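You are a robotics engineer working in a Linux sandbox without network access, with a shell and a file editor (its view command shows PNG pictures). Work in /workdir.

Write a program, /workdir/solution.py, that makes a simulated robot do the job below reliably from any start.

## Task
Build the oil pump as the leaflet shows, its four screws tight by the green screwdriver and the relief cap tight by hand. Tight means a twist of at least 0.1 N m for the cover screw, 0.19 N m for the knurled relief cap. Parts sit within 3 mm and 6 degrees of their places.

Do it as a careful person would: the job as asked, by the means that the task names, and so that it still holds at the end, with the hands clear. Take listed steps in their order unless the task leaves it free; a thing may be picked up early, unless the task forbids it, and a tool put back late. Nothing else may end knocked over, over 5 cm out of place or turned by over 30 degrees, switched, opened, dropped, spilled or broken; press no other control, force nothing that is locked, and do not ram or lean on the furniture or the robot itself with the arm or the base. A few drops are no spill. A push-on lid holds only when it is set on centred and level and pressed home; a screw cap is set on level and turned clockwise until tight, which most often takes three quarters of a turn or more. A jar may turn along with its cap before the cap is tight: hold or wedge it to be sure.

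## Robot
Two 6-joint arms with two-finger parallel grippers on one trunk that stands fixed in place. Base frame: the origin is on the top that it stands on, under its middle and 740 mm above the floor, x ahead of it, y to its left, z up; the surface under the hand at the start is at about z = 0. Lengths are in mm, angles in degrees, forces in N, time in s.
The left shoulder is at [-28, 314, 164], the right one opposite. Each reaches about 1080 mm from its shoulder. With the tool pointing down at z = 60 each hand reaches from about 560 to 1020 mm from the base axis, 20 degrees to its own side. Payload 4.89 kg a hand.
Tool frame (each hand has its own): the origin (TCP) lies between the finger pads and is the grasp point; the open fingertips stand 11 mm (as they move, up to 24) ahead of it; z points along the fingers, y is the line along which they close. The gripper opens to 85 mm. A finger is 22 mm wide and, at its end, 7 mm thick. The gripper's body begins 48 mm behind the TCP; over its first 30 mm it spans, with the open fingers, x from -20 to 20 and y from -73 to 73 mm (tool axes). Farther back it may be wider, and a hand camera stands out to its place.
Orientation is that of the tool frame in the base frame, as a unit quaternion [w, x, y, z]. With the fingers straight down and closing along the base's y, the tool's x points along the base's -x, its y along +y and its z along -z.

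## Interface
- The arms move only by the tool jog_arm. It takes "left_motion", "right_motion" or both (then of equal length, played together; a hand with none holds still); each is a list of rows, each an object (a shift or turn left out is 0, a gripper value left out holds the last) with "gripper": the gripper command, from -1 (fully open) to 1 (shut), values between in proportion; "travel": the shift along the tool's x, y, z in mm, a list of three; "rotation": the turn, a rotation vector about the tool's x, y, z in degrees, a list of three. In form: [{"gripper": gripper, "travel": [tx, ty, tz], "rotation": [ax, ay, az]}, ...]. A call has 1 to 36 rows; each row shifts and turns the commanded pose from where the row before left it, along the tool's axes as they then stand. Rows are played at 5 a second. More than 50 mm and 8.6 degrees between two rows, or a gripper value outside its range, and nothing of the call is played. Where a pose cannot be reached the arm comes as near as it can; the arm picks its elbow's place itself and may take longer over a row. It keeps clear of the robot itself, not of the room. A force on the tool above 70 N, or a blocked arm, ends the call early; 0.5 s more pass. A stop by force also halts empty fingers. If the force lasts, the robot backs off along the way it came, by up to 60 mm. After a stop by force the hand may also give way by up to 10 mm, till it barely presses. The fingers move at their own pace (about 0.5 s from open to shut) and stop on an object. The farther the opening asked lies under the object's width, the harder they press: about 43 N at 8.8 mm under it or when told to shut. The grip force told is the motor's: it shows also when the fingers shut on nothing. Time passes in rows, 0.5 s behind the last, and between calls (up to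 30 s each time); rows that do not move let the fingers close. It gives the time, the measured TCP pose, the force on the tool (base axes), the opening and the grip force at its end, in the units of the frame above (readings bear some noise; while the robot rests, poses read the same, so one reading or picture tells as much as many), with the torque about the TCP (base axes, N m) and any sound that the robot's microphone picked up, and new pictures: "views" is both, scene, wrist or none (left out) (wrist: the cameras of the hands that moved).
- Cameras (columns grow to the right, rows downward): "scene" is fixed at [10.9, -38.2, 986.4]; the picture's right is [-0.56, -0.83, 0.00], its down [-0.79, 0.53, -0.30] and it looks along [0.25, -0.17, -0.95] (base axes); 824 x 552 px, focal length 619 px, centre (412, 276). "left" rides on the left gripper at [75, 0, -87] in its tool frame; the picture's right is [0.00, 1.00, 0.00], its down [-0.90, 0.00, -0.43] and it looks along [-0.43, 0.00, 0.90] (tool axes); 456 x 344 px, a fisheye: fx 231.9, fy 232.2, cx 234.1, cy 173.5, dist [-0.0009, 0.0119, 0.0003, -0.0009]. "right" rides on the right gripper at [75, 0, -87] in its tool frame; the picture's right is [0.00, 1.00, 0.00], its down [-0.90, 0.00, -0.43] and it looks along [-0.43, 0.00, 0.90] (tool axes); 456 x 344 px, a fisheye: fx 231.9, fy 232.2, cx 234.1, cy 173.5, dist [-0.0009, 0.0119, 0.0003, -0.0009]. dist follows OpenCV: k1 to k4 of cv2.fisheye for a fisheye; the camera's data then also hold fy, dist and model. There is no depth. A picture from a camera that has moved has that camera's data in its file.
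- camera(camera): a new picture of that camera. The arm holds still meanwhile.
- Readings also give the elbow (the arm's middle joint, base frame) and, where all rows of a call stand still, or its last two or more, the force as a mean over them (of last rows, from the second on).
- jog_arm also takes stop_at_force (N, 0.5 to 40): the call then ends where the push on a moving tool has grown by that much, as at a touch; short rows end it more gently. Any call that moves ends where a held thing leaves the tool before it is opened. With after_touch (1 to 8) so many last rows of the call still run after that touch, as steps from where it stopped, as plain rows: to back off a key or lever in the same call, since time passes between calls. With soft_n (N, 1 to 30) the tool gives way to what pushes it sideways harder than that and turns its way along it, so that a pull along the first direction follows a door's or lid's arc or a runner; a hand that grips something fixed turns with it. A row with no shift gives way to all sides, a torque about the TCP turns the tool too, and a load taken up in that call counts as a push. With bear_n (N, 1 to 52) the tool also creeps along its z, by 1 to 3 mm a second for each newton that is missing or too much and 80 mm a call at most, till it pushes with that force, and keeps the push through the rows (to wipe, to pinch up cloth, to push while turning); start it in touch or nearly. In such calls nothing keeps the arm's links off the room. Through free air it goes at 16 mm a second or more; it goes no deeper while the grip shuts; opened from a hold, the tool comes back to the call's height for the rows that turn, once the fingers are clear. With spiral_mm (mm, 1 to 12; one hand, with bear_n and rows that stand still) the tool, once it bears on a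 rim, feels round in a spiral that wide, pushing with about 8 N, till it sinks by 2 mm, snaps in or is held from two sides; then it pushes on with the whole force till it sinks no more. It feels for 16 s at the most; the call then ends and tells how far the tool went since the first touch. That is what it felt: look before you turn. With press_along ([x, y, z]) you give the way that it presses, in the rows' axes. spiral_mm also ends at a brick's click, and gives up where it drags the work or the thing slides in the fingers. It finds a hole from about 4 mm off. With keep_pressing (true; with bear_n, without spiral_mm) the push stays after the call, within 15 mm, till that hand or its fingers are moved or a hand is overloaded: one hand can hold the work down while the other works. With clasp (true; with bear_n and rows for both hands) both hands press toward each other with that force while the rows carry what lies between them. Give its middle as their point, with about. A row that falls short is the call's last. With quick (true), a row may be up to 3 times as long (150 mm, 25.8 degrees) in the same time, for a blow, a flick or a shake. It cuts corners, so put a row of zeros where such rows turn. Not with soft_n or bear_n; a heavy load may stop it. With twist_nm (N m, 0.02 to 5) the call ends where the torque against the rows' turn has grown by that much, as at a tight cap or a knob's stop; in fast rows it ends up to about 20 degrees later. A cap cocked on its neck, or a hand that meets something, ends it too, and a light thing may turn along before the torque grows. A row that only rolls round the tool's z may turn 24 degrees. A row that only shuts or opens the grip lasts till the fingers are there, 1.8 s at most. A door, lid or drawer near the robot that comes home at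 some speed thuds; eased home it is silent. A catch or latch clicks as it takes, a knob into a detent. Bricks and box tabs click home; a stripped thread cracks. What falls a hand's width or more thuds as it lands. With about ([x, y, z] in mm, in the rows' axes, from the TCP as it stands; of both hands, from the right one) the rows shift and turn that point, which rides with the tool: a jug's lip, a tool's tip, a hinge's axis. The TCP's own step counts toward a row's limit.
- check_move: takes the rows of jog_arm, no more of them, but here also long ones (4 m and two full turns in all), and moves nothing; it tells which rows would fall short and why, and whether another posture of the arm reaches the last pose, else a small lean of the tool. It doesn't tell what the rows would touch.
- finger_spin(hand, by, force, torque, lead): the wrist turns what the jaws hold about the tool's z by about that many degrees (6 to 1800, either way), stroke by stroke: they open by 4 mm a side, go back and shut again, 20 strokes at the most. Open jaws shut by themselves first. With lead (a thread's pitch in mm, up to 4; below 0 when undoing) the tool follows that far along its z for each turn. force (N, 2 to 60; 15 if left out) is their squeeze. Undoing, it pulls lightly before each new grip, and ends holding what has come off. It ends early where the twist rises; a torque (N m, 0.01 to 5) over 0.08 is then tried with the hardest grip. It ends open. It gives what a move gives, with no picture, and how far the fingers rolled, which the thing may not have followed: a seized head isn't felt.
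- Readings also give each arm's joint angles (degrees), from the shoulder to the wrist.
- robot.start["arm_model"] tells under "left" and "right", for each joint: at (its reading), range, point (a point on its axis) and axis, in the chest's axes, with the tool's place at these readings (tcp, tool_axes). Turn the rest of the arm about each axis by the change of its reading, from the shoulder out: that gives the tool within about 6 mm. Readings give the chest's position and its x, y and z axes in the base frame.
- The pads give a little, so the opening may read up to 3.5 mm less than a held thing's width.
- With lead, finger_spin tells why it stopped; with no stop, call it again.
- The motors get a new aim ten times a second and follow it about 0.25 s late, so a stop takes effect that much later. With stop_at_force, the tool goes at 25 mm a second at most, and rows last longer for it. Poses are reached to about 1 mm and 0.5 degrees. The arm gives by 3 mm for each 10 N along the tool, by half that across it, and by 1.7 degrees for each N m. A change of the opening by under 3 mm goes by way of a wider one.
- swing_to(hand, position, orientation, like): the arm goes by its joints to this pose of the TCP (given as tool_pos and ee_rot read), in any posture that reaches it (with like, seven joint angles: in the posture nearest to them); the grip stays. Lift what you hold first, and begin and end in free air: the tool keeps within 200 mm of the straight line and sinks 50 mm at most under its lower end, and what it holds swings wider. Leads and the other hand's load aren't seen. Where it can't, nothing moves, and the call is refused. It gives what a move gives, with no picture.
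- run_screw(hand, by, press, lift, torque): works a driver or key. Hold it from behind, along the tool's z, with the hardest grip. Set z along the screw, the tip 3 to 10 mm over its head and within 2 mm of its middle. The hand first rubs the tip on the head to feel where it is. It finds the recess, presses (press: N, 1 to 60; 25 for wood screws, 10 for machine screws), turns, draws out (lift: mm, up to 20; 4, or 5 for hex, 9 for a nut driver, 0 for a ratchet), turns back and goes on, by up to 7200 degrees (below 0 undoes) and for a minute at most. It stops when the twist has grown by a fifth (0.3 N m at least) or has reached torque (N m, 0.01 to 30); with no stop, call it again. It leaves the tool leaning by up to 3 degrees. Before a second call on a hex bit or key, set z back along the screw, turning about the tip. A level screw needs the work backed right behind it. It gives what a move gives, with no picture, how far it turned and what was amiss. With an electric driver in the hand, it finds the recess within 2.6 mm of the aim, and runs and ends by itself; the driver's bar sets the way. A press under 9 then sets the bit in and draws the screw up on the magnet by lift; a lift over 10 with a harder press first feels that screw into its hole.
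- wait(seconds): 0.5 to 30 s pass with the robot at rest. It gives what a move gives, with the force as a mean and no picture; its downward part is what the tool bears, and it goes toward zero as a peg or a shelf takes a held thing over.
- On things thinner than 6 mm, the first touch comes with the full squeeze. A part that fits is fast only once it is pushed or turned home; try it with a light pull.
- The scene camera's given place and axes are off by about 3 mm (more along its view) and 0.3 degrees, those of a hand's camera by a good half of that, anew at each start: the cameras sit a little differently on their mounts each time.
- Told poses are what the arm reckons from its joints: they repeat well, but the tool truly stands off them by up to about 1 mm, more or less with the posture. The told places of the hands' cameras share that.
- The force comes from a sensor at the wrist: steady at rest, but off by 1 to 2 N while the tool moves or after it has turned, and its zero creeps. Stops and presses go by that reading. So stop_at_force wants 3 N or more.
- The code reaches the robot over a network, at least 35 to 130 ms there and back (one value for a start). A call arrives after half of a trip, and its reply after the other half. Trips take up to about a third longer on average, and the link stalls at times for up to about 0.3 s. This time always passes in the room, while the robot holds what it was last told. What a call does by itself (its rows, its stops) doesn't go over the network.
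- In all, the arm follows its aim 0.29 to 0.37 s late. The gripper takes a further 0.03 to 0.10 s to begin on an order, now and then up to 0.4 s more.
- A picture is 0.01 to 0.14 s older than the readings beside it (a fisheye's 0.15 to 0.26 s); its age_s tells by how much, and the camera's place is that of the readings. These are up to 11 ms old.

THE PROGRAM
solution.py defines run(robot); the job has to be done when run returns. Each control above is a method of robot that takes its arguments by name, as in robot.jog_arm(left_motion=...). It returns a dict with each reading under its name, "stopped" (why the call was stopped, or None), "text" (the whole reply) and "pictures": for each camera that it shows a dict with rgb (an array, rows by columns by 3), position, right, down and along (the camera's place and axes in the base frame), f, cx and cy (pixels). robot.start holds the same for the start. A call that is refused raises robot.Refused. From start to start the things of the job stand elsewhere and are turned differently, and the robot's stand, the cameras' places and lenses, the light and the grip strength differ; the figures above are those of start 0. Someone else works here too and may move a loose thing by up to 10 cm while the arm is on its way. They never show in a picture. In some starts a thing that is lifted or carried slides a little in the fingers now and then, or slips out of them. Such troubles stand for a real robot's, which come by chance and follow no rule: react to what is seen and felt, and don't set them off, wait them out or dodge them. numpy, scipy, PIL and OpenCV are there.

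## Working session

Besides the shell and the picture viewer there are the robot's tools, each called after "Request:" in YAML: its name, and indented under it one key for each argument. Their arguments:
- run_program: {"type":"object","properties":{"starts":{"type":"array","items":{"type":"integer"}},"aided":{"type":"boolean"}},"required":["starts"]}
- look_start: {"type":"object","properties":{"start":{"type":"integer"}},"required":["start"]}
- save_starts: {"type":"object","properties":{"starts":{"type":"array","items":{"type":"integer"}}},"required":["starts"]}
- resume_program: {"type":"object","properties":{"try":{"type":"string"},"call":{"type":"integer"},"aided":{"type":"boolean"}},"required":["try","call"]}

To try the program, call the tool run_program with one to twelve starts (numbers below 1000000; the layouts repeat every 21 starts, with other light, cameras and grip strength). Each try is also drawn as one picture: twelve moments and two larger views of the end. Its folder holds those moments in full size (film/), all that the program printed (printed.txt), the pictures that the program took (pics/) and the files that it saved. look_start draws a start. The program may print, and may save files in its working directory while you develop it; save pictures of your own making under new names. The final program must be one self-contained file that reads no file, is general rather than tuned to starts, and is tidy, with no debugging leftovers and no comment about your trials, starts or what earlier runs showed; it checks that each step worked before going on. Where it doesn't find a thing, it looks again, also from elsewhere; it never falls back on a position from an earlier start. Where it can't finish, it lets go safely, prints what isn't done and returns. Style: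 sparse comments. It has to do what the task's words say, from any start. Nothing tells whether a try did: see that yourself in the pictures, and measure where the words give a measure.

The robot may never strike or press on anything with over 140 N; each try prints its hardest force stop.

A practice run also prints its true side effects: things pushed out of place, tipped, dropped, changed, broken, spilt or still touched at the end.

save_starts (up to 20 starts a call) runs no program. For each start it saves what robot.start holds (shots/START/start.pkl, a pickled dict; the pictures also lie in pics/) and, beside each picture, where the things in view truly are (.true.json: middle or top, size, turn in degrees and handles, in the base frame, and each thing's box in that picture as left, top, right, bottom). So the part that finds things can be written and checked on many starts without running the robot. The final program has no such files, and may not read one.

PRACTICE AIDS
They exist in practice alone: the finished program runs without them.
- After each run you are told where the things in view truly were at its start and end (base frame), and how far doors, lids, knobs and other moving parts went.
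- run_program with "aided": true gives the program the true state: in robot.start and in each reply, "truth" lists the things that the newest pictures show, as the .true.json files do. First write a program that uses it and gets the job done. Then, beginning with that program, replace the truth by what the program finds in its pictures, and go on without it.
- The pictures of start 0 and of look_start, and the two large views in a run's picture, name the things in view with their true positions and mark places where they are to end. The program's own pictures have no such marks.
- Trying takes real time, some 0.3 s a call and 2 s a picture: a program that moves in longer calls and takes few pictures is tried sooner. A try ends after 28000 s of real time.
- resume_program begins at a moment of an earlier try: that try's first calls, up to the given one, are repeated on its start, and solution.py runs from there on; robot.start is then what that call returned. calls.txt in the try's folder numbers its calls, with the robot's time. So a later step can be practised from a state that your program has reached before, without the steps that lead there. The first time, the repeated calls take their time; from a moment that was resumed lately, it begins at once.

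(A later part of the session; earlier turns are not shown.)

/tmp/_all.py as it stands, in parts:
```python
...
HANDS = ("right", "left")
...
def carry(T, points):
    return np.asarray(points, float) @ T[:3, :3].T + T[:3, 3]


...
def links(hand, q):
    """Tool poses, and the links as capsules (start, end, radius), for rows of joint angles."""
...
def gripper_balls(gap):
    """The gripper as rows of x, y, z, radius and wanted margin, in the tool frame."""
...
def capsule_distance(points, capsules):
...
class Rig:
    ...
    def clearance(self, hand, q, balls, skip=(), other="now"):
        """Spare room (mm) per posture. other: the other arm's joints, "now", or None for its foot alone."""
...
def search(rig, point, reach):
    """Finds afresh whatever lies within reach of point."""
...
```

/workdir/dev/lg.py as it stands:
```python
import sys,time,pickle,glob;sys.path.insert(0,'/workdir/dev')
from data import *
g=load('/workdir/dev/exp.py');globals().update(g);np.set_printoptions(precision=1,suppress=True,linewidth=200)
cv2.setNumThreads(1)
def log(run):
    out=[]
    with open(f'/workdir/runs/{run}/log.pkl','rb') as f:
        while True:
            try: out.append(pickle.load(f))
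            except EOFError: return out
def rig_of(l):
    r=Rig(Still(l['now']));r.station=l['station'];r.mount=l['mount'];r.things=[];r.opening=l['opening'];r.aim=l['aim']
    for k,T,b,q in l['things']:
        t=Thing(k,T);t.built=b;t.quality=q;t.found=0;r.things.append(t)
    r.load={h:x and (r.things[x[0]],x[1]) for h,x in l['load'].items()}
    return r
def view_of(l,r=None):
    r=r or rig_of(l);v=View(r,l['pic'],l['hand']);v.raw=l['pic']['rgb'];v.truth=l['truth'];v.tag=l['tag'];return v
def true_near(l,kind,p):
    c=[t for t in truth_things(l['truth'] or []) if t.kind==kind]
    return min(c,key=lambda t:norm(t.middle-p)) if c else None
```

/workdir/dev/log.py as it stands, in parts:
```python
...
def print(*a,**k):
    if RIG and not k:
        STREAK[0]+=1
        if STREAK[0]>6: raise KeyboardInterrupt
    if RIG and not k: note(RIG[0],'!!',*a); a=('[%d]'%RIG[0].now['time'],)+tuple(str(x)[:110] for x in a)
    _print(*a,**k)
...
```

View /tmp/a.png

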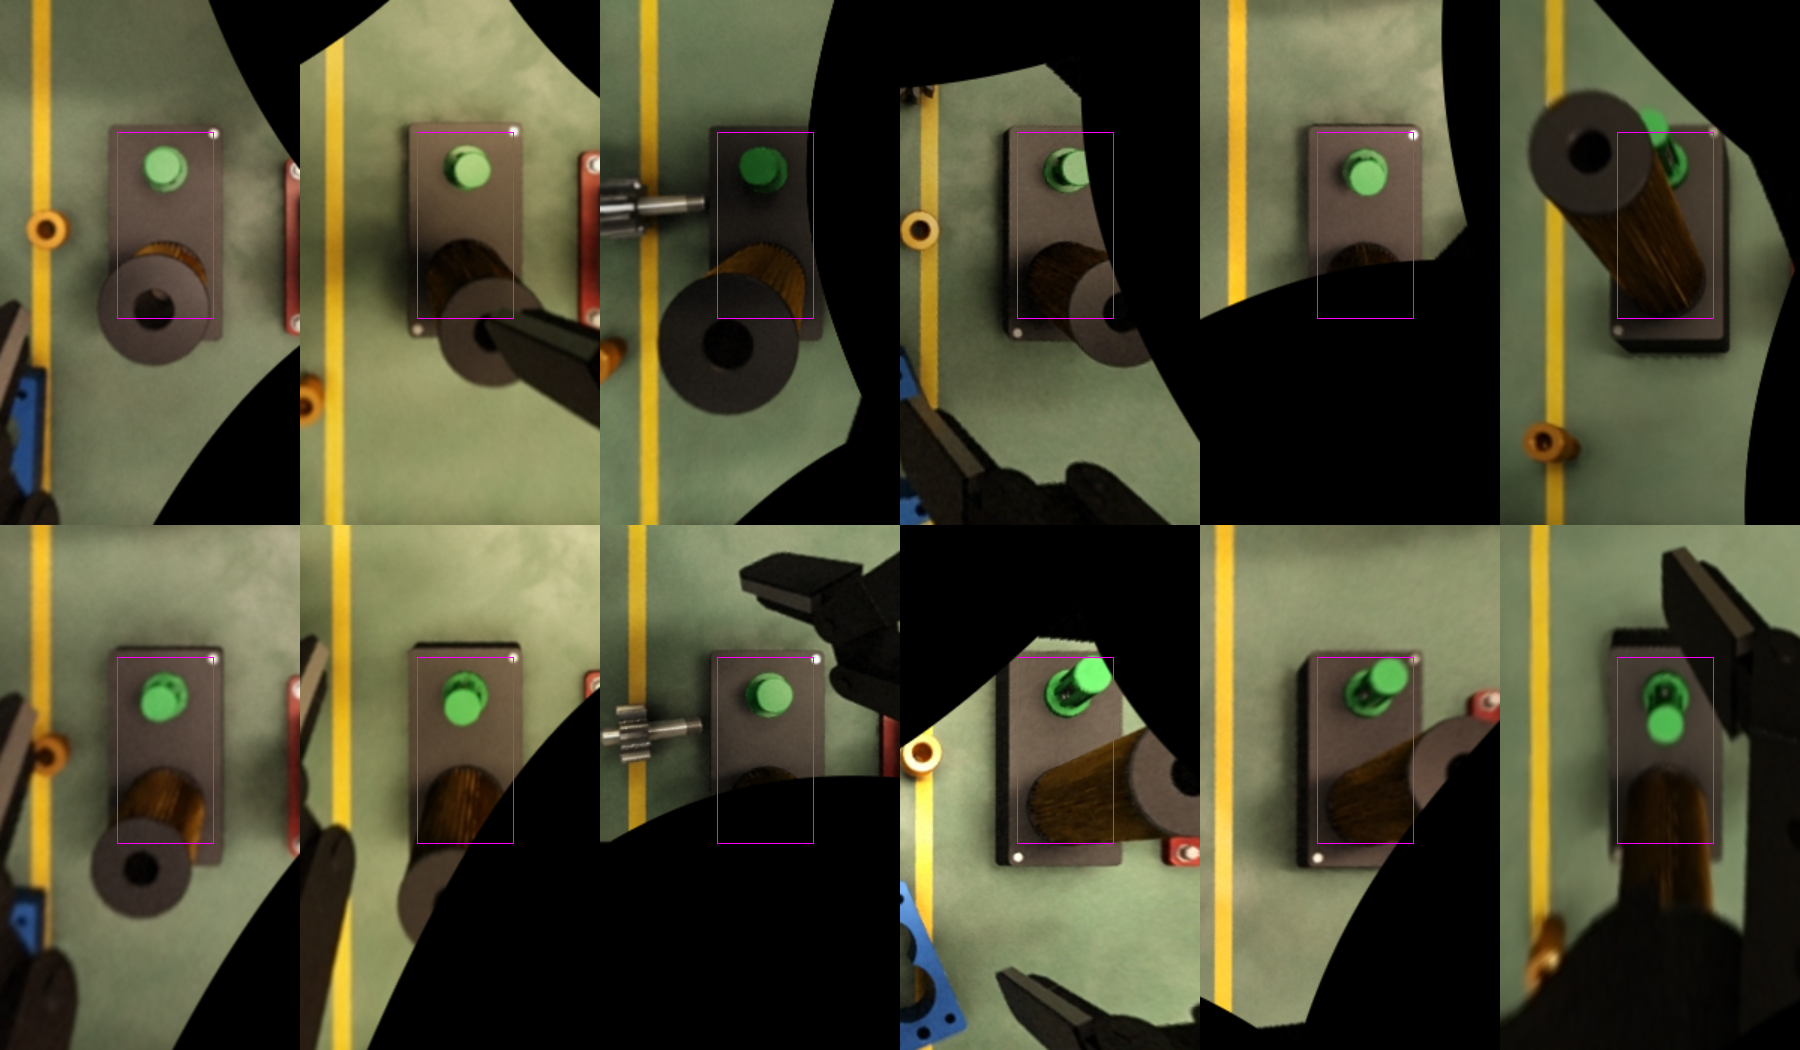

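```bash
cd /workdir; grep -h BALKED runs/02[78]_start*/trace.txt | cut -c1-200 | sort -u | head -20; cat > /tmp/v4.py <<'E'
import sys;sys.path.insert(0,'/workdir/dev')
from lg import *
import re
for f in sorted(glob.glob('/workdir/runs/02[78]_start*/trace.txt')):
  for line in open(f):
    if 'BALKED' in line:
        p=int(re.search(r'p(\d+)',line)[1]);h=line.split('BALKED ')[1].split()[0]
        qs=[np.array(x.split(),float) for x in re.findall(r'\[([-\d. ]+)\]',line)]
        L=log(f.split('/')[-2]);r=rig_of(L[min(p,len(L)-1)]);r.load={k:None for k in HANDS}
        r.clearance(h,qs[0],gripper_balls(85),other=qs[2]);w=r.worst.ravel().round()
        T,c=links(h,qs[0]);b=gripper_balls(85);P=carry(T[0],b[:,:3])
        d=np.array([capsule_distance(P[None],[k])[0]-b[:,3] for k in c[:6]]);i,j=np.unravel_index(d.argmin(),d.shape)
        print(f.split('/')[-2],h,qs[0],w,'own: link',i,'ball',b[j].round(),d.min().round())
E
python3 /tmp/v4.py
```

```text
[161 p27 c91] BALKED right  [-103.7  -35.5  138.9   80.3   99.8  -50.5] [-111.  -36.  139.   79.   99. -109.] [-10.  -14.8 105.   90.   89.9  -0.2]
[170 p24 c86] BALKED right  [-69.8 -20.5 137.3  78.6  94.6 -55.6] [-76. -18. 137.  76.  92. -70.] [-10.  -25.1  75.1  50.1  89.9  -0.2]
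[173 p24 c89] BALKED right  [-75.5 -20.1 133.2  70.4  91.9 -69.2] [-76. -18. 137.  76.  92. -70.] [-10.  -25.1  75.1  50.1  89.9  -0.2]
[204 p35 c113] BALKED right  [ 17.3 -18.6 136.3  77.2  93.8 -64.4] [ 13. -17. 136.  76.  93. -71.] [-10.1 -25.1  75.   50.1  89.9   0. ]
[592 p55 c326] BALKED right  [  11.6  -44.4  139.9   78.3  108.5 -135.5] [  11.  -44.  144.   83.  108. -136.] [-10.2 -24.9  75.2  50.2  89.8  -0.3]
[74 p10 c38] BALKED right  [ -6.4 -47.6 137.6  76.1 116.3 112.5] [ -4. -47. 138.  77. 117. 120.] [  42.8   27.5   91.8  109.6   61.6 -109.5]
027_start14 right [ 17.3 -18.6 136.3  77.2  93.8 -64.4] [ 67.  92.  17. 136. 347. 369.  90.] own: link 2 ball [10. 50. 10.  0.  0.] 26.0
027_start16 right [-69.8 -20.5 137.3  78.6  94.6 -55.6] [ 68.  93.  18. 132. 196. 372.  90.] own: link 2 ball [10. 50. 10.  0.  0.] 27.0
027_start16 right [-75.5 -20.1 133.2  70.4  91.9 -69.2] [123.  93.  15. 144. 201. 380.  90.] own: link 2 ball [10. 50. 10.  0.  0.] 24.0
027_start2 right [  11.6  -44.4  139.9   78.3  108.5 -135.5] [151.  92.  16. 116. 383. 374.  90.] own: link 1 ball [-10.  50.  10.   0.   0.] 25.0
027_start8 right [-103.7  -35.5  138.9   80.3   99.8  -50.5] [136.  92.  17. 125. 175. 323.  90.] own: link 2 ball [10. 50. 10.  0.  0.] 26.0
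028_start9 right [ -6.4 -47.6 137.6  76.1 116.3 112.5] [136.  83.  14. 132. 300. 124.  90.] own: link 1 ball [-10. -50.  10.   0.   0.] 23.0
```

```bash
cd /workdir; wc -l src/*.py; cat mk.sh; ls runs | tail -20; cat src/10_geom.py src/20_shapes.py src/30_arm.py
```

```text
   84 src/10_geom.py
  114 src/20_shapes.py
  101 src/30_arm.py
  281 src/40_robot.py
  146 src/45_grasp.py
  119 src/50_view.py
  115 src/52_edges.py
  304 src/53_find.py
   80 src/55_look.py
  270 src/60_handle.py
  161 src/65_fit.py
  202 src/70_driver.py
   65 src/75_run.py
 2042 total
#!/bin/bash
# experiment build: library + dev logging + given body
cd /workdir; cat src/[1-7]*.py dev/log.py $1 > solution.py; python3 -c "import ast;ast.parse(open('solution.py').read())"
022_start16
023_start16
024_start16
025_start16
026_start3
026_start8
027_start0
027_start1
027_start13
027_start14
027_start16
027_start18
027_start2
027_start3
027_start4
027_start6
027_start7
027_start8
028_start5
028_start9
"""Builds the gear oil pump of the leaflet with two arms, guided by the hand cameras and by touch."""
import collections
import copy
import functools
import itertools

import cv2
import numpy as np
from scipy import ndimage
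from scipy.spatial.distance import cdist
from scipy.spatial.transform import Rotation

X, Y, Z = np.eye(3)
HANDS = ("right", "left")
OTHER = {"right": "left", "left": "right"}


class Setback(Exception):
    """A step did not work out; it may be tried again."""


# ---------------------------------------------------------------- poses

def pose(p=(0, 0, 0), R=np.eye(3)):
    T = np.eye(4)
    T[:3, :3], T[:3, 3] = R, p
    return T


def shift(x=0.0, y=0.0, z=0.0):
    return pose((x, y, z))


def turn(axis, degrees=1.0):
    return pose(R=Rotation.from_rotvec(np.asarray(axis, float) * degrees, degrees=True).as_matrix())


def inv(T):
    return np.linalg.inv(T)


def carry(T, points):
    return np.asarray(points, float) @ T[:3, :3].T + T[:3, 3]


def rotvec(R):
    return Rotation.from_matrix(R[:3, :3]).as_rotvec(degrees=True)


def norm(v):
    return np.linalg.norm(v, axis=-1)


def unit(v):
    return v / np.maximum(norm(v), 1e-9)[..., None]


def dot(a, b):
    return (a * b).sum(-1)


def angle(a, b):
    return np.degrees(np.arccos(np.clip(dot(unit(a), unit(b)), -1, 1)))


def heading(v):
    return np.degrees(np.arctan2(v[1], v[0]))


def wrap(degrees, period=360.0):
    return (degrees + period / 2) % period - period / 2


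def between(A, B, t):
    return pose(A[:3, 3] + t * (B[:3, 3] - A[:3, 3]), (A @ turn(rotvec(inv(A) @ B), t))[:3, :3])


def aligned(axis, p=(0, 0, 0)):
    """The pose at p whose z lies along axis, by the least turn."""
    about = np.cross(Z, axis)
    return pose(p) @ turn(unit(about) if norm(about) > 1e-6 else X, angle(Z, axis))


DOWN = turn(Y, 180)


# ---------------------------------------------------------------- shapes

def rod(radius, z0, z1, x=0.0, y=0.0):
    return [x, y, (z0 + z1) / 2, radius, radius, (z1 - z0) / 2, radius]


def slab(half_x, half_y, z0, z1, x=0.0, y=0.0, corner=4.0):
    return [x, y, (z0 + z1) / 2, half_x, half_y, (z1 - z0) / 2, corner]


# Each part stands on its origin, the way up that it is built in.
SHAPES = {
    "dowel": [rod(4, 0, 41)],
    "housing": [slab(29, 54, 0, 18)],
    "drive": [rod(6, 0, 11), rod(19, 11, 28), rod(6, 28, 67)],
    "idler": [rod(6, 0, 11), rod(19, 11, 28), rod(6, 28, 51)],
    "cover": [slab(29, 54, 0, 12)],
    "bush": [rod(9, 0, 11), rod(12.7, 11, 20)],
    "screw": [rod(3, 0, 36), rod(5.5, 36, 40)],
    "piston": [rod(7, 0, 22)],
    "spring": [rod(6.5, 0, 26)],
    "cap": [rod(16, 0, 38)],
    "driver": [rod(3, 0, 13), rod(3, 13, 102), rod(12.5, 102, 127), rod(16, 127, 186), rod(14, 186, 204)],
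    "base": [slab(29, 54, 7, 28), slab(45.5, 99, 0, 7, -6, -23), slab(7.7, 14, 7, 20, y=-66, corner=0),
             rod(15, 7, 39, y=-92), rod(11, 39, 52, y=-92), slab(7.5, 5, 14, 25, -22, -92, 0)]
            + [rod(6, 7, 10, x, y) for x in (-42, 30.5) for y in (-112.7, 66.3)],
    "gear rack": [slab(60, 66, 0, 16, -10, 180)],
    "pin rack": [slab(55, 75, 0, 12, -10, -230)] + [rod(6.5, 12, 22, 20, -173 - 38 * i) for i in range(4)],
    "neighbour": [slab(62, 32, 0, 16, 0, 390), rod(28, 16, 80, 37, 390), rod(14, 16, 55, -35, 390),
                  slab(70, 62, 0, 40, 5, 525), rod(40, 40, 132, 15, 525), slab(130, 300, 0, 90, 20, 900)],
    "leaflet": [slab(80, 211, 0, 298, 79, corner=0)],
    "trunk": [rod(52, 0, 90), slab(80, 28, 85, 112, -8)],
    "pole": [rod(17, 0, 850)],
}

SCREW_SEATS = [(20, 43), (-20, -43), (-20, 43), (20, -43)]


def bores(z, gear, dowel, screw):
    return ([rod(gear, z, z, y=y) for y in (-16, 16)] + [rod(dowel, z, z, y=y) for y in (-45, 45)]
            + [rod(screw, z, z, x, y) for x, y in SCREW_SEATS])


HOLES = {
    "base": bores(28, 6, 3.9, 2.8) + [rod(7.6, 52, 52, y=-92)],
    "housing": bores(18, 19.8, 4.3, 3.4), "cover": bores(12, 9.1, 4.1, 3.1), "bush": [rod(6.4, 20, 20)],
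    "gear rack": [rod(r, 16, 16, x, y) for r, x in ((9.8, -42), (6.8, 22)) for y in (144, 216)],
    "pin rack": [rod(r, 12, 12, -40, -173 - 38 * i) for i, r in enumerate((4.7, 4.7, 7.7, 7.2))],
}


class Thing:
    def __init__(self, kind, T, solids=None):
        self.kind, self.T = kind, T
        self.solids = np.array(solids or SHAPES[kind], float)
        self.low = (self.solids[:, :3] - self.solids[:, 3:6]).min(0)
        self.high = (self.solids[:, :3] + self.solids[:, 3:6]).max(0)
        self.length = self.high[2]
        self.radius = norm(self.high - self.low) / 2
        self.volume = 7 * self.solids[:, 3:6].prod(1).sum()
        self.built = False

    @property
    def middle(self):
        return carry(self.T, (self.low + self.high) / 2)

    @property
    def axis(self):
        return self.T[:3, 2]

    def distance(self, points):
        """Signed distance of points from the surface."""
        local = (points - self.T[:3, 3]) @ self.T[:3, :3]
        s = self.solids
        d = np.abs(local[..., None, :] - s[:, :3]) - s[:, 3:6]
        dx, dy = d[..., 0] + s[:, 6], d[..., 1] + s[:, 6]
        flat = np.hypot(np.maximum(dx, 0), np.maximum(dy, 0)) + np.minimum(np.maximum(dx, dy), 0) - s[:, 6]
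        up = d[..., 2]
        return (np.hypot(np.maximum(flat, 0), np.maximum(up, 0)) + np.minimum(np.maximum(flat, up), 0)).min(-1)

    def skin(self, step=8.0):
        """Points on the side walls, in the thing's own frame."""
        rings = []
        for s in self.solids:
            outline = rim(s, step)[0]
            for z in np.linspace(-s[5], s[5], int(2 * s[5] / step) + 2):
                rings.append(outline + (s[2] + z) * Z)
        return np.vstack(rings)


def rim(solid, step):
    """Points and outward normals round a solid's cross-section, at height 0."""
    x, y, _, hx, hy, _, r = solid
    points, normals = [], []
    corners = np.array([[1, 1, 0], [-1, 1, 0], [-1, -1, 0], [1, -1, 0]]) * [hx - r, hy - r, 0]
    for i in range(4):
        n = max(int(r * np.pi / 2 / step + 0.5), 1 if hx > r else 3)
        for a in (i + (np.arange(n) + 0.5) / n) * np.pi / 2:
            normals.append([np.cos(a), np.sin(a), 0])
            points.append(corners[i] + r * np.array(normals[-1]))
        side = corners[(i + 1) % 4] - corners[i]
        n = int(norm(side) / step + 0.5)
        for t in (np.arange(n) + 0.5) / max(n, 1):
            normals.append(np.cross(unit(side), Z))
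            points.append(corners[i] + t * side + r * normals[-1])
    return np.array(points) + [x, y, 0], np.array(normals)


def ends(solid, step=4.0, grow=0.0):
    """The lower and the upper rim of a solid."""
    solid = np.add(solid, [0, 0, 0, grow, grow, 0, max(grow, -solid[6])])
    return np.array([rim(solid, step)[0] + (solid[2] + side * solid[5]) * Z for side in (-1, 1)])


# ---------------------------------------------------------------- arms

MIRROR = {"right": np.array([1.0, 1, 1]), "left": np.array([1.0, -1, 1])}
SHOULDER = np.array([60.0, -420, 163.9])
UPPER, FORE, SIDE, WRIST, TOOL = 425.0, 392.0, 134.0, 100.0, 242.0
JOINT_LOW = np.array([-165.0, -92, 12, -62, 15, -171])
JOINT_HIGH = np.array([165.0, 108, 155.5, 269, 165, 171])
CAMERA = np.array([75.0, 0, -87])
GAZE = unit(np.array([-0.43, 0, 0.903]))


def links(hand, q):
    """Tool poses, and the links as capsules (start, end, radius), for rows of joint angles."""
    q = np.radians(np.atleast_2d(q))
    ahead = np.stack([np.cos(q[:, 0]), np.sin(q[:, 0]), 0 * q[:, 0]], -1)
    side = np.cross(Z, ahead)
    lift, bend, pitch, swing, roll = (q[:, i, None] for i in range(1, 6))
    upper = np.sin(lift) * ahead + np.cos(lift) * Z
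    fore = np.sin(lift + bend) * ahead + np.cos(lift + bend) * Z
    out = np.cos(lift + bend - pitch) * ahead - np.sin(lift + bend - pitch) * Z
    z = np.sin(swing) * np.cross(side, out) + np.cos(swing) * side
    x = -out * np.cos(roll) - np.cross(z, out) * np.sin(roll)
    S = SHOULDER + 0 * ahead
    E = S + UPPER * upper
    V = E + FORE * fore
    W = V + SIDE * side + WRIST * out
    m = MIRROR[hand]
    capsules = [(S - 164 * Z, S - 100 * Z, 76), (S - 100 * Z, S + 20 * Z, 60),
                (S + 38 * side, S + 158 * side, 60), (S + 138 * side, E + 138 * side, 50),
                (E + 27 * side, E + 147 * side, 58), (E + 7 * side, V + 7 * side, 40),
                (V - 13 * side, V + 127 * side, 41), (W - 110 * out, W + 10 * out, 41),
                (W - 20 * z, W + 90 * z, 40)]
    T = np.tile(np.eye(4), (len(q), 1, 1))
    T[:, :3] = np.stack([x * m, np.cross(z * m, x * m), z * m, (W + TOOL * z) * m], -1)
    return T, [(a * m, b * m, r) for a, b, r in capsules]


def joints(hand, T):
    """Joint angles for tool poses; NaN where out of reach."""
    T = np.reshape(T, (-1, 4, 4))
    x, z, p = (T[:, :3, i] * MIRROR[hand] for i in (0, 2, 3))
    W = p - TOOL * z - SHOULDER
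    radius = np.hypot(W[:, 0], W[:, 1])
    with np.errstate(invalid="ignore"):
        pan = np.arctan2(W[:, 1], W[:, 0]) - np.arcsin(SIDE / np.where(radius > 150, radius, np.nan))
        ahead = np.stack([np.cos(pan), np.sin(pan), 0 * pan], -1)
        side = np.cross(Z, ahead)
        out = unit(np.cross(z, side))
        u, v = dot(W - WRIST * out, ahead), (W - WRIST * out)[:, 2]
        bend = np.arccos((u * u + v * v - UPPER ** 2 - FORE ** 2) / (2 * UPPER * FORE))
        lift = np.arctan2(u, v) - np.arctan2(FORE * np.sin(bend), UPPER + FORE * np.cos(bend))
        pitch = lift + bend - np.arctan2(-out[:, 2], dot(out, ahead))
        roll = np.arctan2(-dot(x, np.cross(z, out)), -dot(x, out))
        q = np.degrees(np.stack([pan, lift, bend, pitch, np.arccos(dot(z, side)), roll], -1))
        middle = (JOINT_LOW + JOINT_HIGH) / 2
        q = wrap(q - middle) + middle
        q[~((q >= JOINT_LOW) & (q <= JOINT_HIGH)).all(1)] = np.nan
    return q


def fingertip(gap):
    """How far the fingertips stand ahead of the TCP."""
    return np.sqrt(57.15 ** 2 - (gap / 2 - 5.4) ** 2) - 32.5


def gripper_balls(gap):
    """The gripper as rows of x, y, z, radius and wanted margin, in the tool frame."""
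    tip, y = fingertip(gap), gap / 2
    finger = [(x, y + 3.7, tip - z, 3.7, 0) for x in (-7.3, 0, 7.3) for z in (3.7, 10, 17.5, 25, 33)]
    finger += [(x, y + t, tip - 0.5, 0.3, 0) for x in (-10.3, 10.3) for t in (0.5, 7)]
    finger += [(x, y + 9.5, tip - z, 4, 0) for x in (-4, 4) for z in (11, 18, 25, 33)]
    knuckle = np.array([58 + gap * 0.1, -66 - gap * 0.27])
    heel, inner = np.array([y + 26, tip - 50]), np.array([y + 8, tip - 45])
    for x in (-9, 9):
        finger += [(x, *p, 8, 1) for p in np.linspace(heel, knuckle, 5)]
        finger += [(x, *(heel + inner) / 2, 8, 1)]
        finger += [(x * 1.3, *p, 8, 1) for p in np.linspace(inner, (13, -81), 5)[:4]]
    body = [(0, s, -68, 21, 2) for s in (-14, 14)] + [(0, s, -86, 22, 2) for s in (-24, 24)]
    body += [(0, 0, z, 40, 3) for z in (-118, -140)]
    body += [(-40, s, z, 16, 3) for s in (-10, 10) for z in (-93, -110, -127)]
    body += [(83, 0, -100, 26, 3), (52, 0, -117, 14, 3)]
    finger = np.array(finger)
    return np.vstack([finger, finger * [1, -1, 1, 1, 1], body])


def link_balls(capsules):
    counts = (0, 0, 3, 9, 3, 11, 4, 4, 4)
    centres = [a + t * (b - a) for (a, b, _), n in zip(capsules, counts) for t in np.linspace(0, 1, n)]
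    radii = [r for (_, _, r), n in zip(capsules, counts) for _ in range(n)]
    return np.stack(centres, 1), np.array(radii, float)


def capsule_distance(points, capsules):
    nearest = np.inf
    for a, b, r in capsules:
        a, ab = a[:, None], (b - a)[:, None]
        t = np.clip(dot(points - a, ab) / dot(ab, ab), 0, 1)
        nearest = np.minimum(nearest, norm(points - a - t[..., None] * ab) - r)
    return nearest
```

```bash
cd /workdir; cat src/40_robot.py src/45_grasp.py
```

```text
# ---------------------------------------------------------------- moving

STAGE_WALL, STAGE_BACK = -391.0, 425.0
CRUISE = 72.0
SWEEP = np.array([1, 1, 1, 0.55, 0.55, 0.35])
POLE = Thing("pole", shift(-5, 8, 110) @ turn(Y, -13.7))
PARKS = {
    "left": [(-10, -15, 105, 90, 90, 0), (-50, -15, 105, 90, 90, 0), (-10, -25, 75, 50, 90, 0)],
    "right": [(pan, lift, bend, lift + bend, 90, 0) for lift, bend in ((-22, 95), (-20, 55), (0, 35))
              for pan in range(-150, 151, 15)],
}


def height(T, balls):
    """How high the lowest of the balls stands, for each tool pose."""
    return (T[..., 2, :3] @ balls[:, :3].T - balls[:, 3]).min(-1) + T[..., 2, 3]


class Rig:
    """The robot in its room: what stands where, and collision-free motion."""

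    def __init__(self, robot):
        self.robot = robot
        self.read(robot.start)
        self.aim = {h: self.tool(h) for h in HANDS}
        self.opening = dict.fromkeys(HANDS, 85.0)
        self.load = dict.fromkeys(HANDS)
        self.things = [Thing("trunk", pose()), POLE]
        self.station = None
        self.flops = []
        self.driver_home = None
        self.meeting = None
        self.balked = {h: [] for h in HANDS}
        self.mount = {h: pose() for h in HANDS}
        self.random = np.random.default_rng(0)

    def read(self, reply):
        self.now = reply
        return reply

    def work(self, hand, reply):
        """Takes in the reply to a call in which the hand has moved by itself."""
        self.read(reply)
        self.aim[hand] = self.tool(hand)
        if self.load[hand] is None:
            self.opening[hand] = self.gap(hand)
        return reply

    def tool(self, hand):
        w, x, y, z = self.now[hand + "_ee_rot"]
        return pose(self.now[hand + "_tool_pos"], Rotation.from_quat([x, y, z, w]).as_matrix())

    def q(self, hand):
        return np.delete(np.array(self.now[hand + "_joint angles"], float), 2)

    def gap(self, hand):
        return self.now[hand + "_finger_gap"]

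    def force(self, hand):
        return np.array(self.now[hand + "_wrist_force"], float)

    def torque(self, hand):
        return np.array(self.now[hand + "_ft_torque"], float)

    def hand_balls(self, hand, gap=None, load=True):
        """The gripper and its load; load is a (thing, pose in the tool) pair, or True for the present one."""
        balls = gripper_balls(self.gap(hand) if gap is None else gap)
        load = self.load[hand] if load is True else load
        if load:
            skin = carry(load[1], load[0].skin(10))
            balls = np.vstack([balls, np.c_[skin, np.zeros((len(skin), 2))]])
        return balls

    def room_distance(self, points, skip=(), reach=110.0):
        p = carry(inv(self.station), points)
        d = np.minimum(p[..., 2], np.minimum(p[..., 1] - STAGE_WALL, STAGE_BACK - p[..., 0]))
        held = [load[0] for load in self.load.values() if load]
        for thing in self.things:
            if thing not in skip and thing not in held:
                local = carry(inv(thing.T), points)
                near = ((local > thing.low - reach) & (local < thing.high + reach)).all(-1)
                d[near] = np.minimum(d[near], thing.distance(points[near]))
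        return d

    def clearance(self, hand, q, balls, skip=(), other="now"):
        """Spare room (mm) per posture. other: the other arm's joints, "now", or None for its foot alone."""
        q = np.atleast_2d(q)
        spare = np.full(len(q), -99.0)
        valid = np.flatnonzero(np.isfinite(q).all(1))
        for part in np.array_split(valid, len(valid) // 300 + 1) if len(valid) else ():
            T, capsules = links(hand, q[part])
            grip = balls[:, :3] @ T[:, :3, :3].transpose(0, 2, 1) + T[:, None, :3, 3]
            arm, radii = link_balls(capsules)
            worst = [(self.room_distance(grip, skip, 65) - balls[:, 3] - balls[:, 4]).min(1),
                     (self.room_distance(arm, skip, 100) - radii - 12).min(1),
                     (capsule_distance(grip, capsules[:4] + capsules[5:6]) - balls[:, 3] - 9 - 6.5 * balls[:, 4]).min(1),
                     (capsule_distance(arm[:, -12:], capsules[:4]) - radii[-12:] - 9).min(1),
                     POLE.distance(capsules[5][0]) - 100]
            points = np.concatenate([grip, arm], 1)
            sizes = np.r_[balls[:, 3], radii]
            berth = sizes + np.r_[20 + 6 * balls[:, 4], 39 + 0 * radii]
            mate = OTHER[hand]
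            mate_T, mate_links = links(mate, self.q(mate) if other is None or isinstance(other, str) else other)
            worst.append((capsule_distance(points, mate_links[:2 if other is None else None]) - berth).min(1))
            if other is not None:
                held = self.hand_balls(mate)
                spots, reach = carry(mate_T[0], held[:, :3]), np.where(held[:, 3] > 0, held[:, 3] + 30, 12)
                near = norm(points - mate_T[0, :3, 3]) < 280
                d = np.full(near.shape, 150.0)
                d[near] = (cdist(points[near], spots) - reach).min(1)
                worst.append((d - sizes).min(1))
            worst += [(norm(q[part] - bad) - 7) * 3 for bad in self.balked[hand]]
            spare[part] = np.min(worst, 0)
        return spare

    def route(self, hand, goal, tries, margin):
        """Joint-space waypoints to goal, found by growing a tree from either end, or None."""
        start, balls = self.q(hand), self.hand_balls(hand)
        ends = links(hand, [start, goal])[0]
        ends_spare, ends_height = self.clearance(hand, [start, goal], balls), height(ends, balls)

        def advance(a, b):
            q = np.linspace(a, b, int(np.abs((b - a) * SWEEP).max() / 1.2) + 2)
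            T = links(hand, q)[0]
            away = norm(T[:, None, :3, 3] - ends[:, :3, 3])
            free = height(T, balls) >= np.minimum(CRUISE, (ends_height - 3 + 0.2 * away).min(1))
            need = np.minimum(margin, (np.minimum(ends_spare, margin) - 1.5 + 0.06 * away).min(1))
            for part in np.array_split(np.arange(len(q)), len(q) // 16 + 1):
                free[part] &= self.clearance(hand, q[part], balls) >= need[part]
                if not free[part].all():
                    return q[max(free.argmin() - 3, 0)]
            return b

        def grow(tree, q):
            node = min(tree, key=lambda way: norm((way[-1] - q) * SWEEP))
            end = advance(node[-1], q)
            if end is q or norm(end - node[-1]) > 3:
                node = node + [end]
                tree.append(node)
            return node

        if advance(start, goal) is goal:
            return [start, goal]
        trees = [[[start]], [[goal]]]
        for attempt in range(tries):
            side = attempt % 2
            stray = self.random.uniform(0.1, min(0.3 + attempt / 40, 2)) * self.random.normal(0, [30, 14, 18, 15, 14, 40])
            stray[3] += stray[1] + stray[2]
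            mix = np.clip(self.random.uniform(-0.4, 1.4, 3), 0, 1)[[0, 1, 1, 1, 2, 2]]
            q = np.clip(start + mix * (goal - start) + stray, JOINT_LOW, JOINT_HIGH)
            if attempt < 14:
                q = joints(hand, shift(z=60 * (attempt // 2 + 1)) @ ends[side])[0]
            if np.isfinite(q).all():
                half = grow(trees[side], q)
                rest = grow(trees[1 - side], half[-1])
                if rest[-1] is half[-1]:
                    path = (half + rest[-2::-1])[::1 - 2 * side]
                    for i in itertools.takewhile(lambda i: i < len(path) - 2, itertools.count()):
                        far = (k for k in range(len(path) - 1, i + 1, -1) if advance(path[i], path[k]) is path[k])
                        del path[i + 1:next(far, i + 1)]
                    return path
        return None

    def play(self, hand, poses, opening=None, **options):
        """Runs through tool poses, a row each."""
        if opening is not None:
            self.opening[hand] = float(np.clip(opening, 0, 85))
        rows, at = [], self.aim[hand]
        for T in poses:
            start, whole = at, inv(at) @ T
            n = int(max(norm(whole[:3, 3]) / 48, norm(rotvec(whole)) / 8.3)) + 1
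            for to in (between(start, T, (i + 1) / n) for i in range(n)):
                step, at = inv(at) @ to, to
                rows.append({"gripper": 1 - self.opening[hand] / 42.5,
                             "travel": step[:3, 3].tolist(), "rotation": rotvec(step).tolist()})
        for i in range(0, len(rows), 36):
            reply = self.read(self.robot.jog_arm(**{hand + "_motion": rows[i:i + 36]}, **options))
            if reply["stopped"]:
                break
        now = self.tool(hand)
        if reply["stopped"]:
            at = now
        elif "bear_n" in options:
            at = now @ pose(np.array(options.get("press_along", Z)) * 0.3 * options["bear_n"])
        else:
            miss = inv(at) @ now
            at = between(at, now, 1.0 if norm(miss[:3, 3]) > 3 or norm(rotvec(miss)) > 2 else 0.25)
        self.aim[hand] = at
        return reply

    def line(self, hand, T, step=40.0, **options):
        A = self.aim[hand]
        n = int(max(norm(T[:3, 3] - A[:3, 3]) / step, norm(rotvec(inv(A) @ T)) / 7)) + 1
        return self.play(hand, [between(A, T, (i + 1) / n) for i in range(n)], **options)

    def run_to(self, hand, poses, **options):
        reply = self.play(hand, poses, **options)
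        if reply["stopped"]:
            raise Setback("stopped on the way: " + reply["stopped"])

    def glide(self, hand, T, step=20.0, **options):
        """A straight move that has to arrive."""
        reply = self.line(hand, T, step, **options)
        if reply["stopped"] or not self.reached(hand, T, 4):
            raise Setback("a straight move ended early: " + (reply["stopped"] or "out of reach"))

    def reached(self, hand, T, slack):
        miss = inv(self.tool(hand)) @ T
        return norm(miss[:3, 3]) < slack and norm(rotvec(miss)) < slack / 2

    def set_opening(self, hand, opening):
        return self.play(hand, [self.aim[hand]] * 2, opening)

    def follow(self, hand, path):
        for a, b in zip(path, path[1:]):
            T = links(hand, np.linspace(a, b, 101))[0]
            turns = Rotation.from_matrix(T[:-1, :3, :3].transpose(0, 2, 1) @ T[1:, :3, :3]).magnitude()
            effort = np.maximum(norm(np.diff(T[:, :3, 3], axis=0)) / 36, np.degrees(turns) / 7.2)
            total = np.r_[0, np.cumsum(effort)]
            marks = np.interp(np.linspace(0, total[-1], int(total[-1]) + 2)[1:], total, np.linspace(0, 1, 101))
            self.run_to(hand, links(hand, a + marks[:, None] * (b - a))[0])
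            if not self.reached(hand, T[-1], 8):
                self.shun(hand, b)
                return False
        return True

    def shun(self, hand, goal):
        """Remembers where the arm would not go on toward these joint angles."""
        left = np.nan_to_num(goal - self.q(hand))
        self.balked[hand].append(self.q(hand) + min(norm(left) + 3, 9) * unit(left))

    def park_for(self, hand, postures, balls, skip=()):
        """Postures of the other arm that leave room for these postures of hand, the nearest first."""
        mate = OTHER[hand]
        parks = np.array(PARKS[mate], float)
        parks = parks[self.clearance(mate, parks, self.hand_balls(mate), other=None) > 15]
        parks = [self.q(mate)] + sorted(parks, key=lambda q: norm((q - self.q(mate))[:3]))
        alone, tight = self.clearance(hand, postures, balls, skip, None), []
        for park in parks:
            spare = self.clearance(hand, postures, balls, skip, park) + 0.5
            if (spare >= np.minimum(alone, 20)).all():
                yield park
            elif (spare >= np.minimum(alone, 0)).all():
                tight.append((spare.sum(), park))
        yield from (park for _, park in sorted(tight, key=lambda t: -t[0]))

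    def way_for(self, hand, poses, skip=(), opening=20):
        """Whether the other arm can make room for these tool poses."""
        return next(self.park_for(hand, joints(hand, np.array(poses)), gripper_balls(opening), skip), None) is not None

    def travel(self, hand, goal, tries):
        for _ in range(4):
            path = self.clearance(hand, goal, self.hand_balls(hand))[0] > -6 and (
                self.route(hand, goal, tries // 3, 14) or self.route(hand, goal, tries, 6))
            if not path:
                break
            if self.follow(hand, path):
                return True
        return False

    def go(self, hand, T, then=(), skip=()):
        """Moves through free air to T; the other arm makes way for it and for the poses that follow."""
        postures = joints(hand, np.array([T, *then]))
        if not np.isfinite(postures).all():
            raise Setback("out of reach")
        mate = OTHER[hand]
        for park in itertools.islice(self.park_for(hand, postures, self.hand_balls(hand), skip), 5):
            if norm(park - self.q(mate)) > 1 and not self.travel(mate, park, 120):
                self.park(hand)
                if not self.travel(mate, park, 300):
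                    continue
            if self.travel(hand, postures[0], 250):
                return
        raise Setback("no free way")

    def park(self, hand):
        parks = np.array(PARKS[hand], float)
        parks = parks[self.clearance(hand, parks, self.hand_balls(hand)) > 15]
        return any(self.travel(hand, q, 150) for q in sorted(parks, key=lambda q: norm((q - self.q(hand))[:3]))[:3])


# ---------------------------------------------------------------- grasps

PLATES, GEARS = ("housing", "cover"), ("drive", "idler")
# Where a part can be held: width, height of upright fingertips, highest middle of a leaning grip, and cost.
HOLDS = {
    "dowel": [(8, 22, 33, 0)], "bush": [(25, 13.5, 16, 0)], "screw": [(11, 32, 38, 0), (6, 14, 20, 6)],
    "drive": [(12, 46, 58, 0), (12, 36, 44, 3), (37, 14, 20, 7)], "idler": [(12, 35, 43, 0), (37, 14, 20, 7)],
    "piston": [(14, 12, 17, 0), (14, 6, 11, 5)], "spring": [(13, 14, 20, 0), (13, 6, 13, 5)],
    "cap": [(32, 16, 30, 0), (32, 27, 32, 2)], "housing": [(58, 4, 13, 0), (58, 10, 15, 1)],
    "cover": [(58, 3, 9, 0), (58, 7, 10, 2)],
}
# The same from the foot's end.
HEADSTANDS = {"bush": [(18, 11, 16, 9)], "screw": [(6, 14, 24, 9)], "cap": [(32, 16, 30, 9)],
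              "drive": [(37, 42, 48, 9)], "idler": [(37, 26, 32, 9)]}
REVERSIBLE = ("dowel", "piston", "spring", *PLATES)
Move = collections.namedtuple("Move", "cost part hand width opening grip hold goal")


def grip_pose(width, anchor, pitch, across=0.0, bite=6.0):
    """The tool on a part's axis at anchor, leaning by pitch; the axis crosses the pads bite behind their tips."""
    return shift(z=anchor) @ turn(Y, pitch) @ DOWN @ shift(x=across, z=bite - fingertip(width))


@functools.cache
def grips(kind):
    """Groups of (cost, width, tool poses in the part's frame), the surest first."""
    groups, over = [], shift(z=Thing(kind, pose()).length) @ DOWN
    for hold in HOLDS[kind] + HEADSTANDS.get(kind, []):
        width, tips, highest, cost = hold
        first = len(groups)
        for lean in (0, 12, 24, 36) + (() if kind in PLATES else (48, 60, 69, 77, 88)):
            s, c = np.sin(np.radians(lean)), np.cos(np.radians(lean))
            anchor, pitches = min(tips + 6 * c + 11 * s, max(highest, tips + 6 * c ** 4)), {lean, -lean}
            if kind in PLATES:
                for off in (0, 14, 28, 40):
                    poses = [shift(y=y) @ turn(Z, 90) @ grip_pose(width, anchor, p) for p in pitches for y in {off, -off}]
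                    groups.append((cost + lean / 12 + off / 14, width, poses))
                if kind == "housing":
                    poses = [shift(x, y) @ turn(Z, 90) @ grip_pose(12, anchor, p)
                             for p in pitches for x in (-23, 23) for y in (-16, 16)]
                    groups.append((cost + lean / 12 + 8, 12, poses))
            else:
                groups.append((cost + lean / 12, width, [grip_pose(width, anchor, p) for p in pitches]))
                # With a corner or the edge of the pads, so that the fingers stay clear of the table.
                for across in [8 * c ** 0.5] * (lean > 20) + [0, -6] * (lean > 40):
                    poses = [grip_pose(width, anchor, p, np.sign(p) * across, 2.5) for p in pitches]
                    groups.append((cost + lean / 12 + 1.5 + abs(across) / 20, width, poses))
        if hold not in HOLDS[kind]:
            groups[first:] = [(c, w, over @ np.array(poses)) for c, w, poses in groups[first:]]

    def fits(G, width):
        balls = gripper_balls(width + 3)
        return (Thing(kind, pose()).distance(carry(G, balls[:, :3])) > balls[:, 3]).all() or width == 12 and kind in PLATES

    groups = [(cost, width, np.array([G for G in poses if fits(G, width)])) for cost, width, poses in groups]
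    return sorted((group for group in groups if len(group[2])), key=lambda group: group[0])


def spins(kind, step=15):
    return np.array([turn(Z, a) for a in range(0, 360, 180 if kind in PLATES else step)])


def raised(T, balls, level=CRUISE + 6):
    """Tool poses lifted straight up until the hand is clear of the loose parts."""
    T = np.array(T)
    T[..., 2, 3] += np.maximum(level - height(T, balls), 10)
    return T


def spare_room(rig, hand, checks, skip=()):
    """The least clearance per candidate over checks of (tool poses, balls)."""
    spare = np.full(len(checks[0][0]), 99.0)
    for poses, balls in checks:
        alive = np.flatnonzero(spare > 0)
        if len(alive):
            q = joints(hand, poses[alive])
            travel = np.nan_to_num(np.minimum(q - JOINT_LOW, JOINT_HIGH - q) * [1, 1, 3, 1, 1, 0.5]).min(1) - 2
            q[(travel < 0) | (height(poses[alive], balls) < 0)] = np.nan
            spare[alive] = np.min([spare[alive], travel, rig.clearance(hand, q, balls, skip, None)], 0)
    return spare


def access(rig, hand, poses, width, opening, part, rise=70):
    """Clearance for coming to poses with open fingers and for lifting there with shut ones."""
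    shut, wide = gripper_balls(width), gripper_balls(opening)
    back = poses @ shift(z=-35)
    checks = [(poses, wide), (poses, shut), (poses @ shift(z=-15), wide), (back, wide), (raised(back, wide), wide),
              (shift(z=25) @ poses, shut), (shift(z=rise) @ poses, shut)]
    return spare_room(rig, hand, checks, [part])


def mistrust(rig, hand, picks):
    """Extra cost for grasps that resemble ones that have failed."""
    cost = np.zeros(len(picks))
    for side, T in rig.flops:
        near = norm(picks[:, :3, 3] - T[:3, 3]) < 45
        alike = np.exp(-np.square(picks[:, :3, :3] - T[:3, :3]).sum((1, 2)))
        cost += near * (1 + (side == hand) * (1 + 6 * alike))
    return cost


def from_above(tools, level):
    """Which tool poses point down; level asks that the fingers close horizontally."""
    return np.flatnonzero((tools[:, 2, 2] < -0.2) & ((np.abs(tools[:, 2, 1]) < 0.14) | (not level)))


def plan_move(rig, part, goals, limit=99.0, step=15):
    """The surest single grasp that takes the part to one of goals, given as (cost, pose), or None."""
    best, turns, holds = None, spins(part.kind), spins(part.kind, step)
    if part.kind in REVERSIBLE:
        holds = np.vstack([holds, shift(z=part.length) @ DOWN @ holds])
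    targets = np.vstack([T @ turns for _, T in goals])
    tolls = np.repeat([toll for toll, _ in goals], len(turns))
    ease = SWEEP / 400
    for cost, width, group in grips(part.kind):
        if cost > limit or best and cost >= best.cost:
            break
        for hand, grip in itertools.product(HANDS, group):
            usable, fitting = from_above(part.T @ holds @ grip, not upright(part)), from_above(targets @ grip, True)
            picks, puts = part.T @ holds[usable] @ grip, targets[fitting] @ grip
            for spare, penalty in ((16, 0), (9, 1), (6, 3)) if len(picks) and len(puts) else ():
                take = access(rig, hand, picks, width, width + spare, part, CRUISE + 6)
                if take.max() > (2.5 if spare == 16 else 0.8):
                    break
            else:
                continue
            put = access(rig, hand, puts, width, width + 7, part)
            if put.max() > 0.3:
                q = joints(hand, picks)
                first = 3 / (1 + np.abs(take)) + norm((q - rig.q(hand)) * ease) + mistrust(rig, hand, picks)
                first = np.where(take > 0.8, first, 999)
                way = norm((joints(hand, puts) - q[first.argmin()]) * ease)
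                second = np.where(put > 0.3, 2 / (1 + np.abs(put)) + way + tolls[fitting], 999)
                total = cost + penalty + first.min() + second.min() + 0.3 * (hand == "left")
                ends = picks[first.argmin()], puts[second.argmin()]
                if (best is None or total < best.cost) and all(
                        rig.way_for(hand, [T, shift(z=70) @ T], [part], width + spare) for T in ends):
                    hold, goal = holds[usable[first.argmin()]], targets[fitting[second.argmin()]]
                    best = Move(total, part, hand, width, width + spare, grip, hold, goal)
    return best


def cheapest(moves):
    return min(filter(None, moves), key=lambda move: move.cost, default=None)
```

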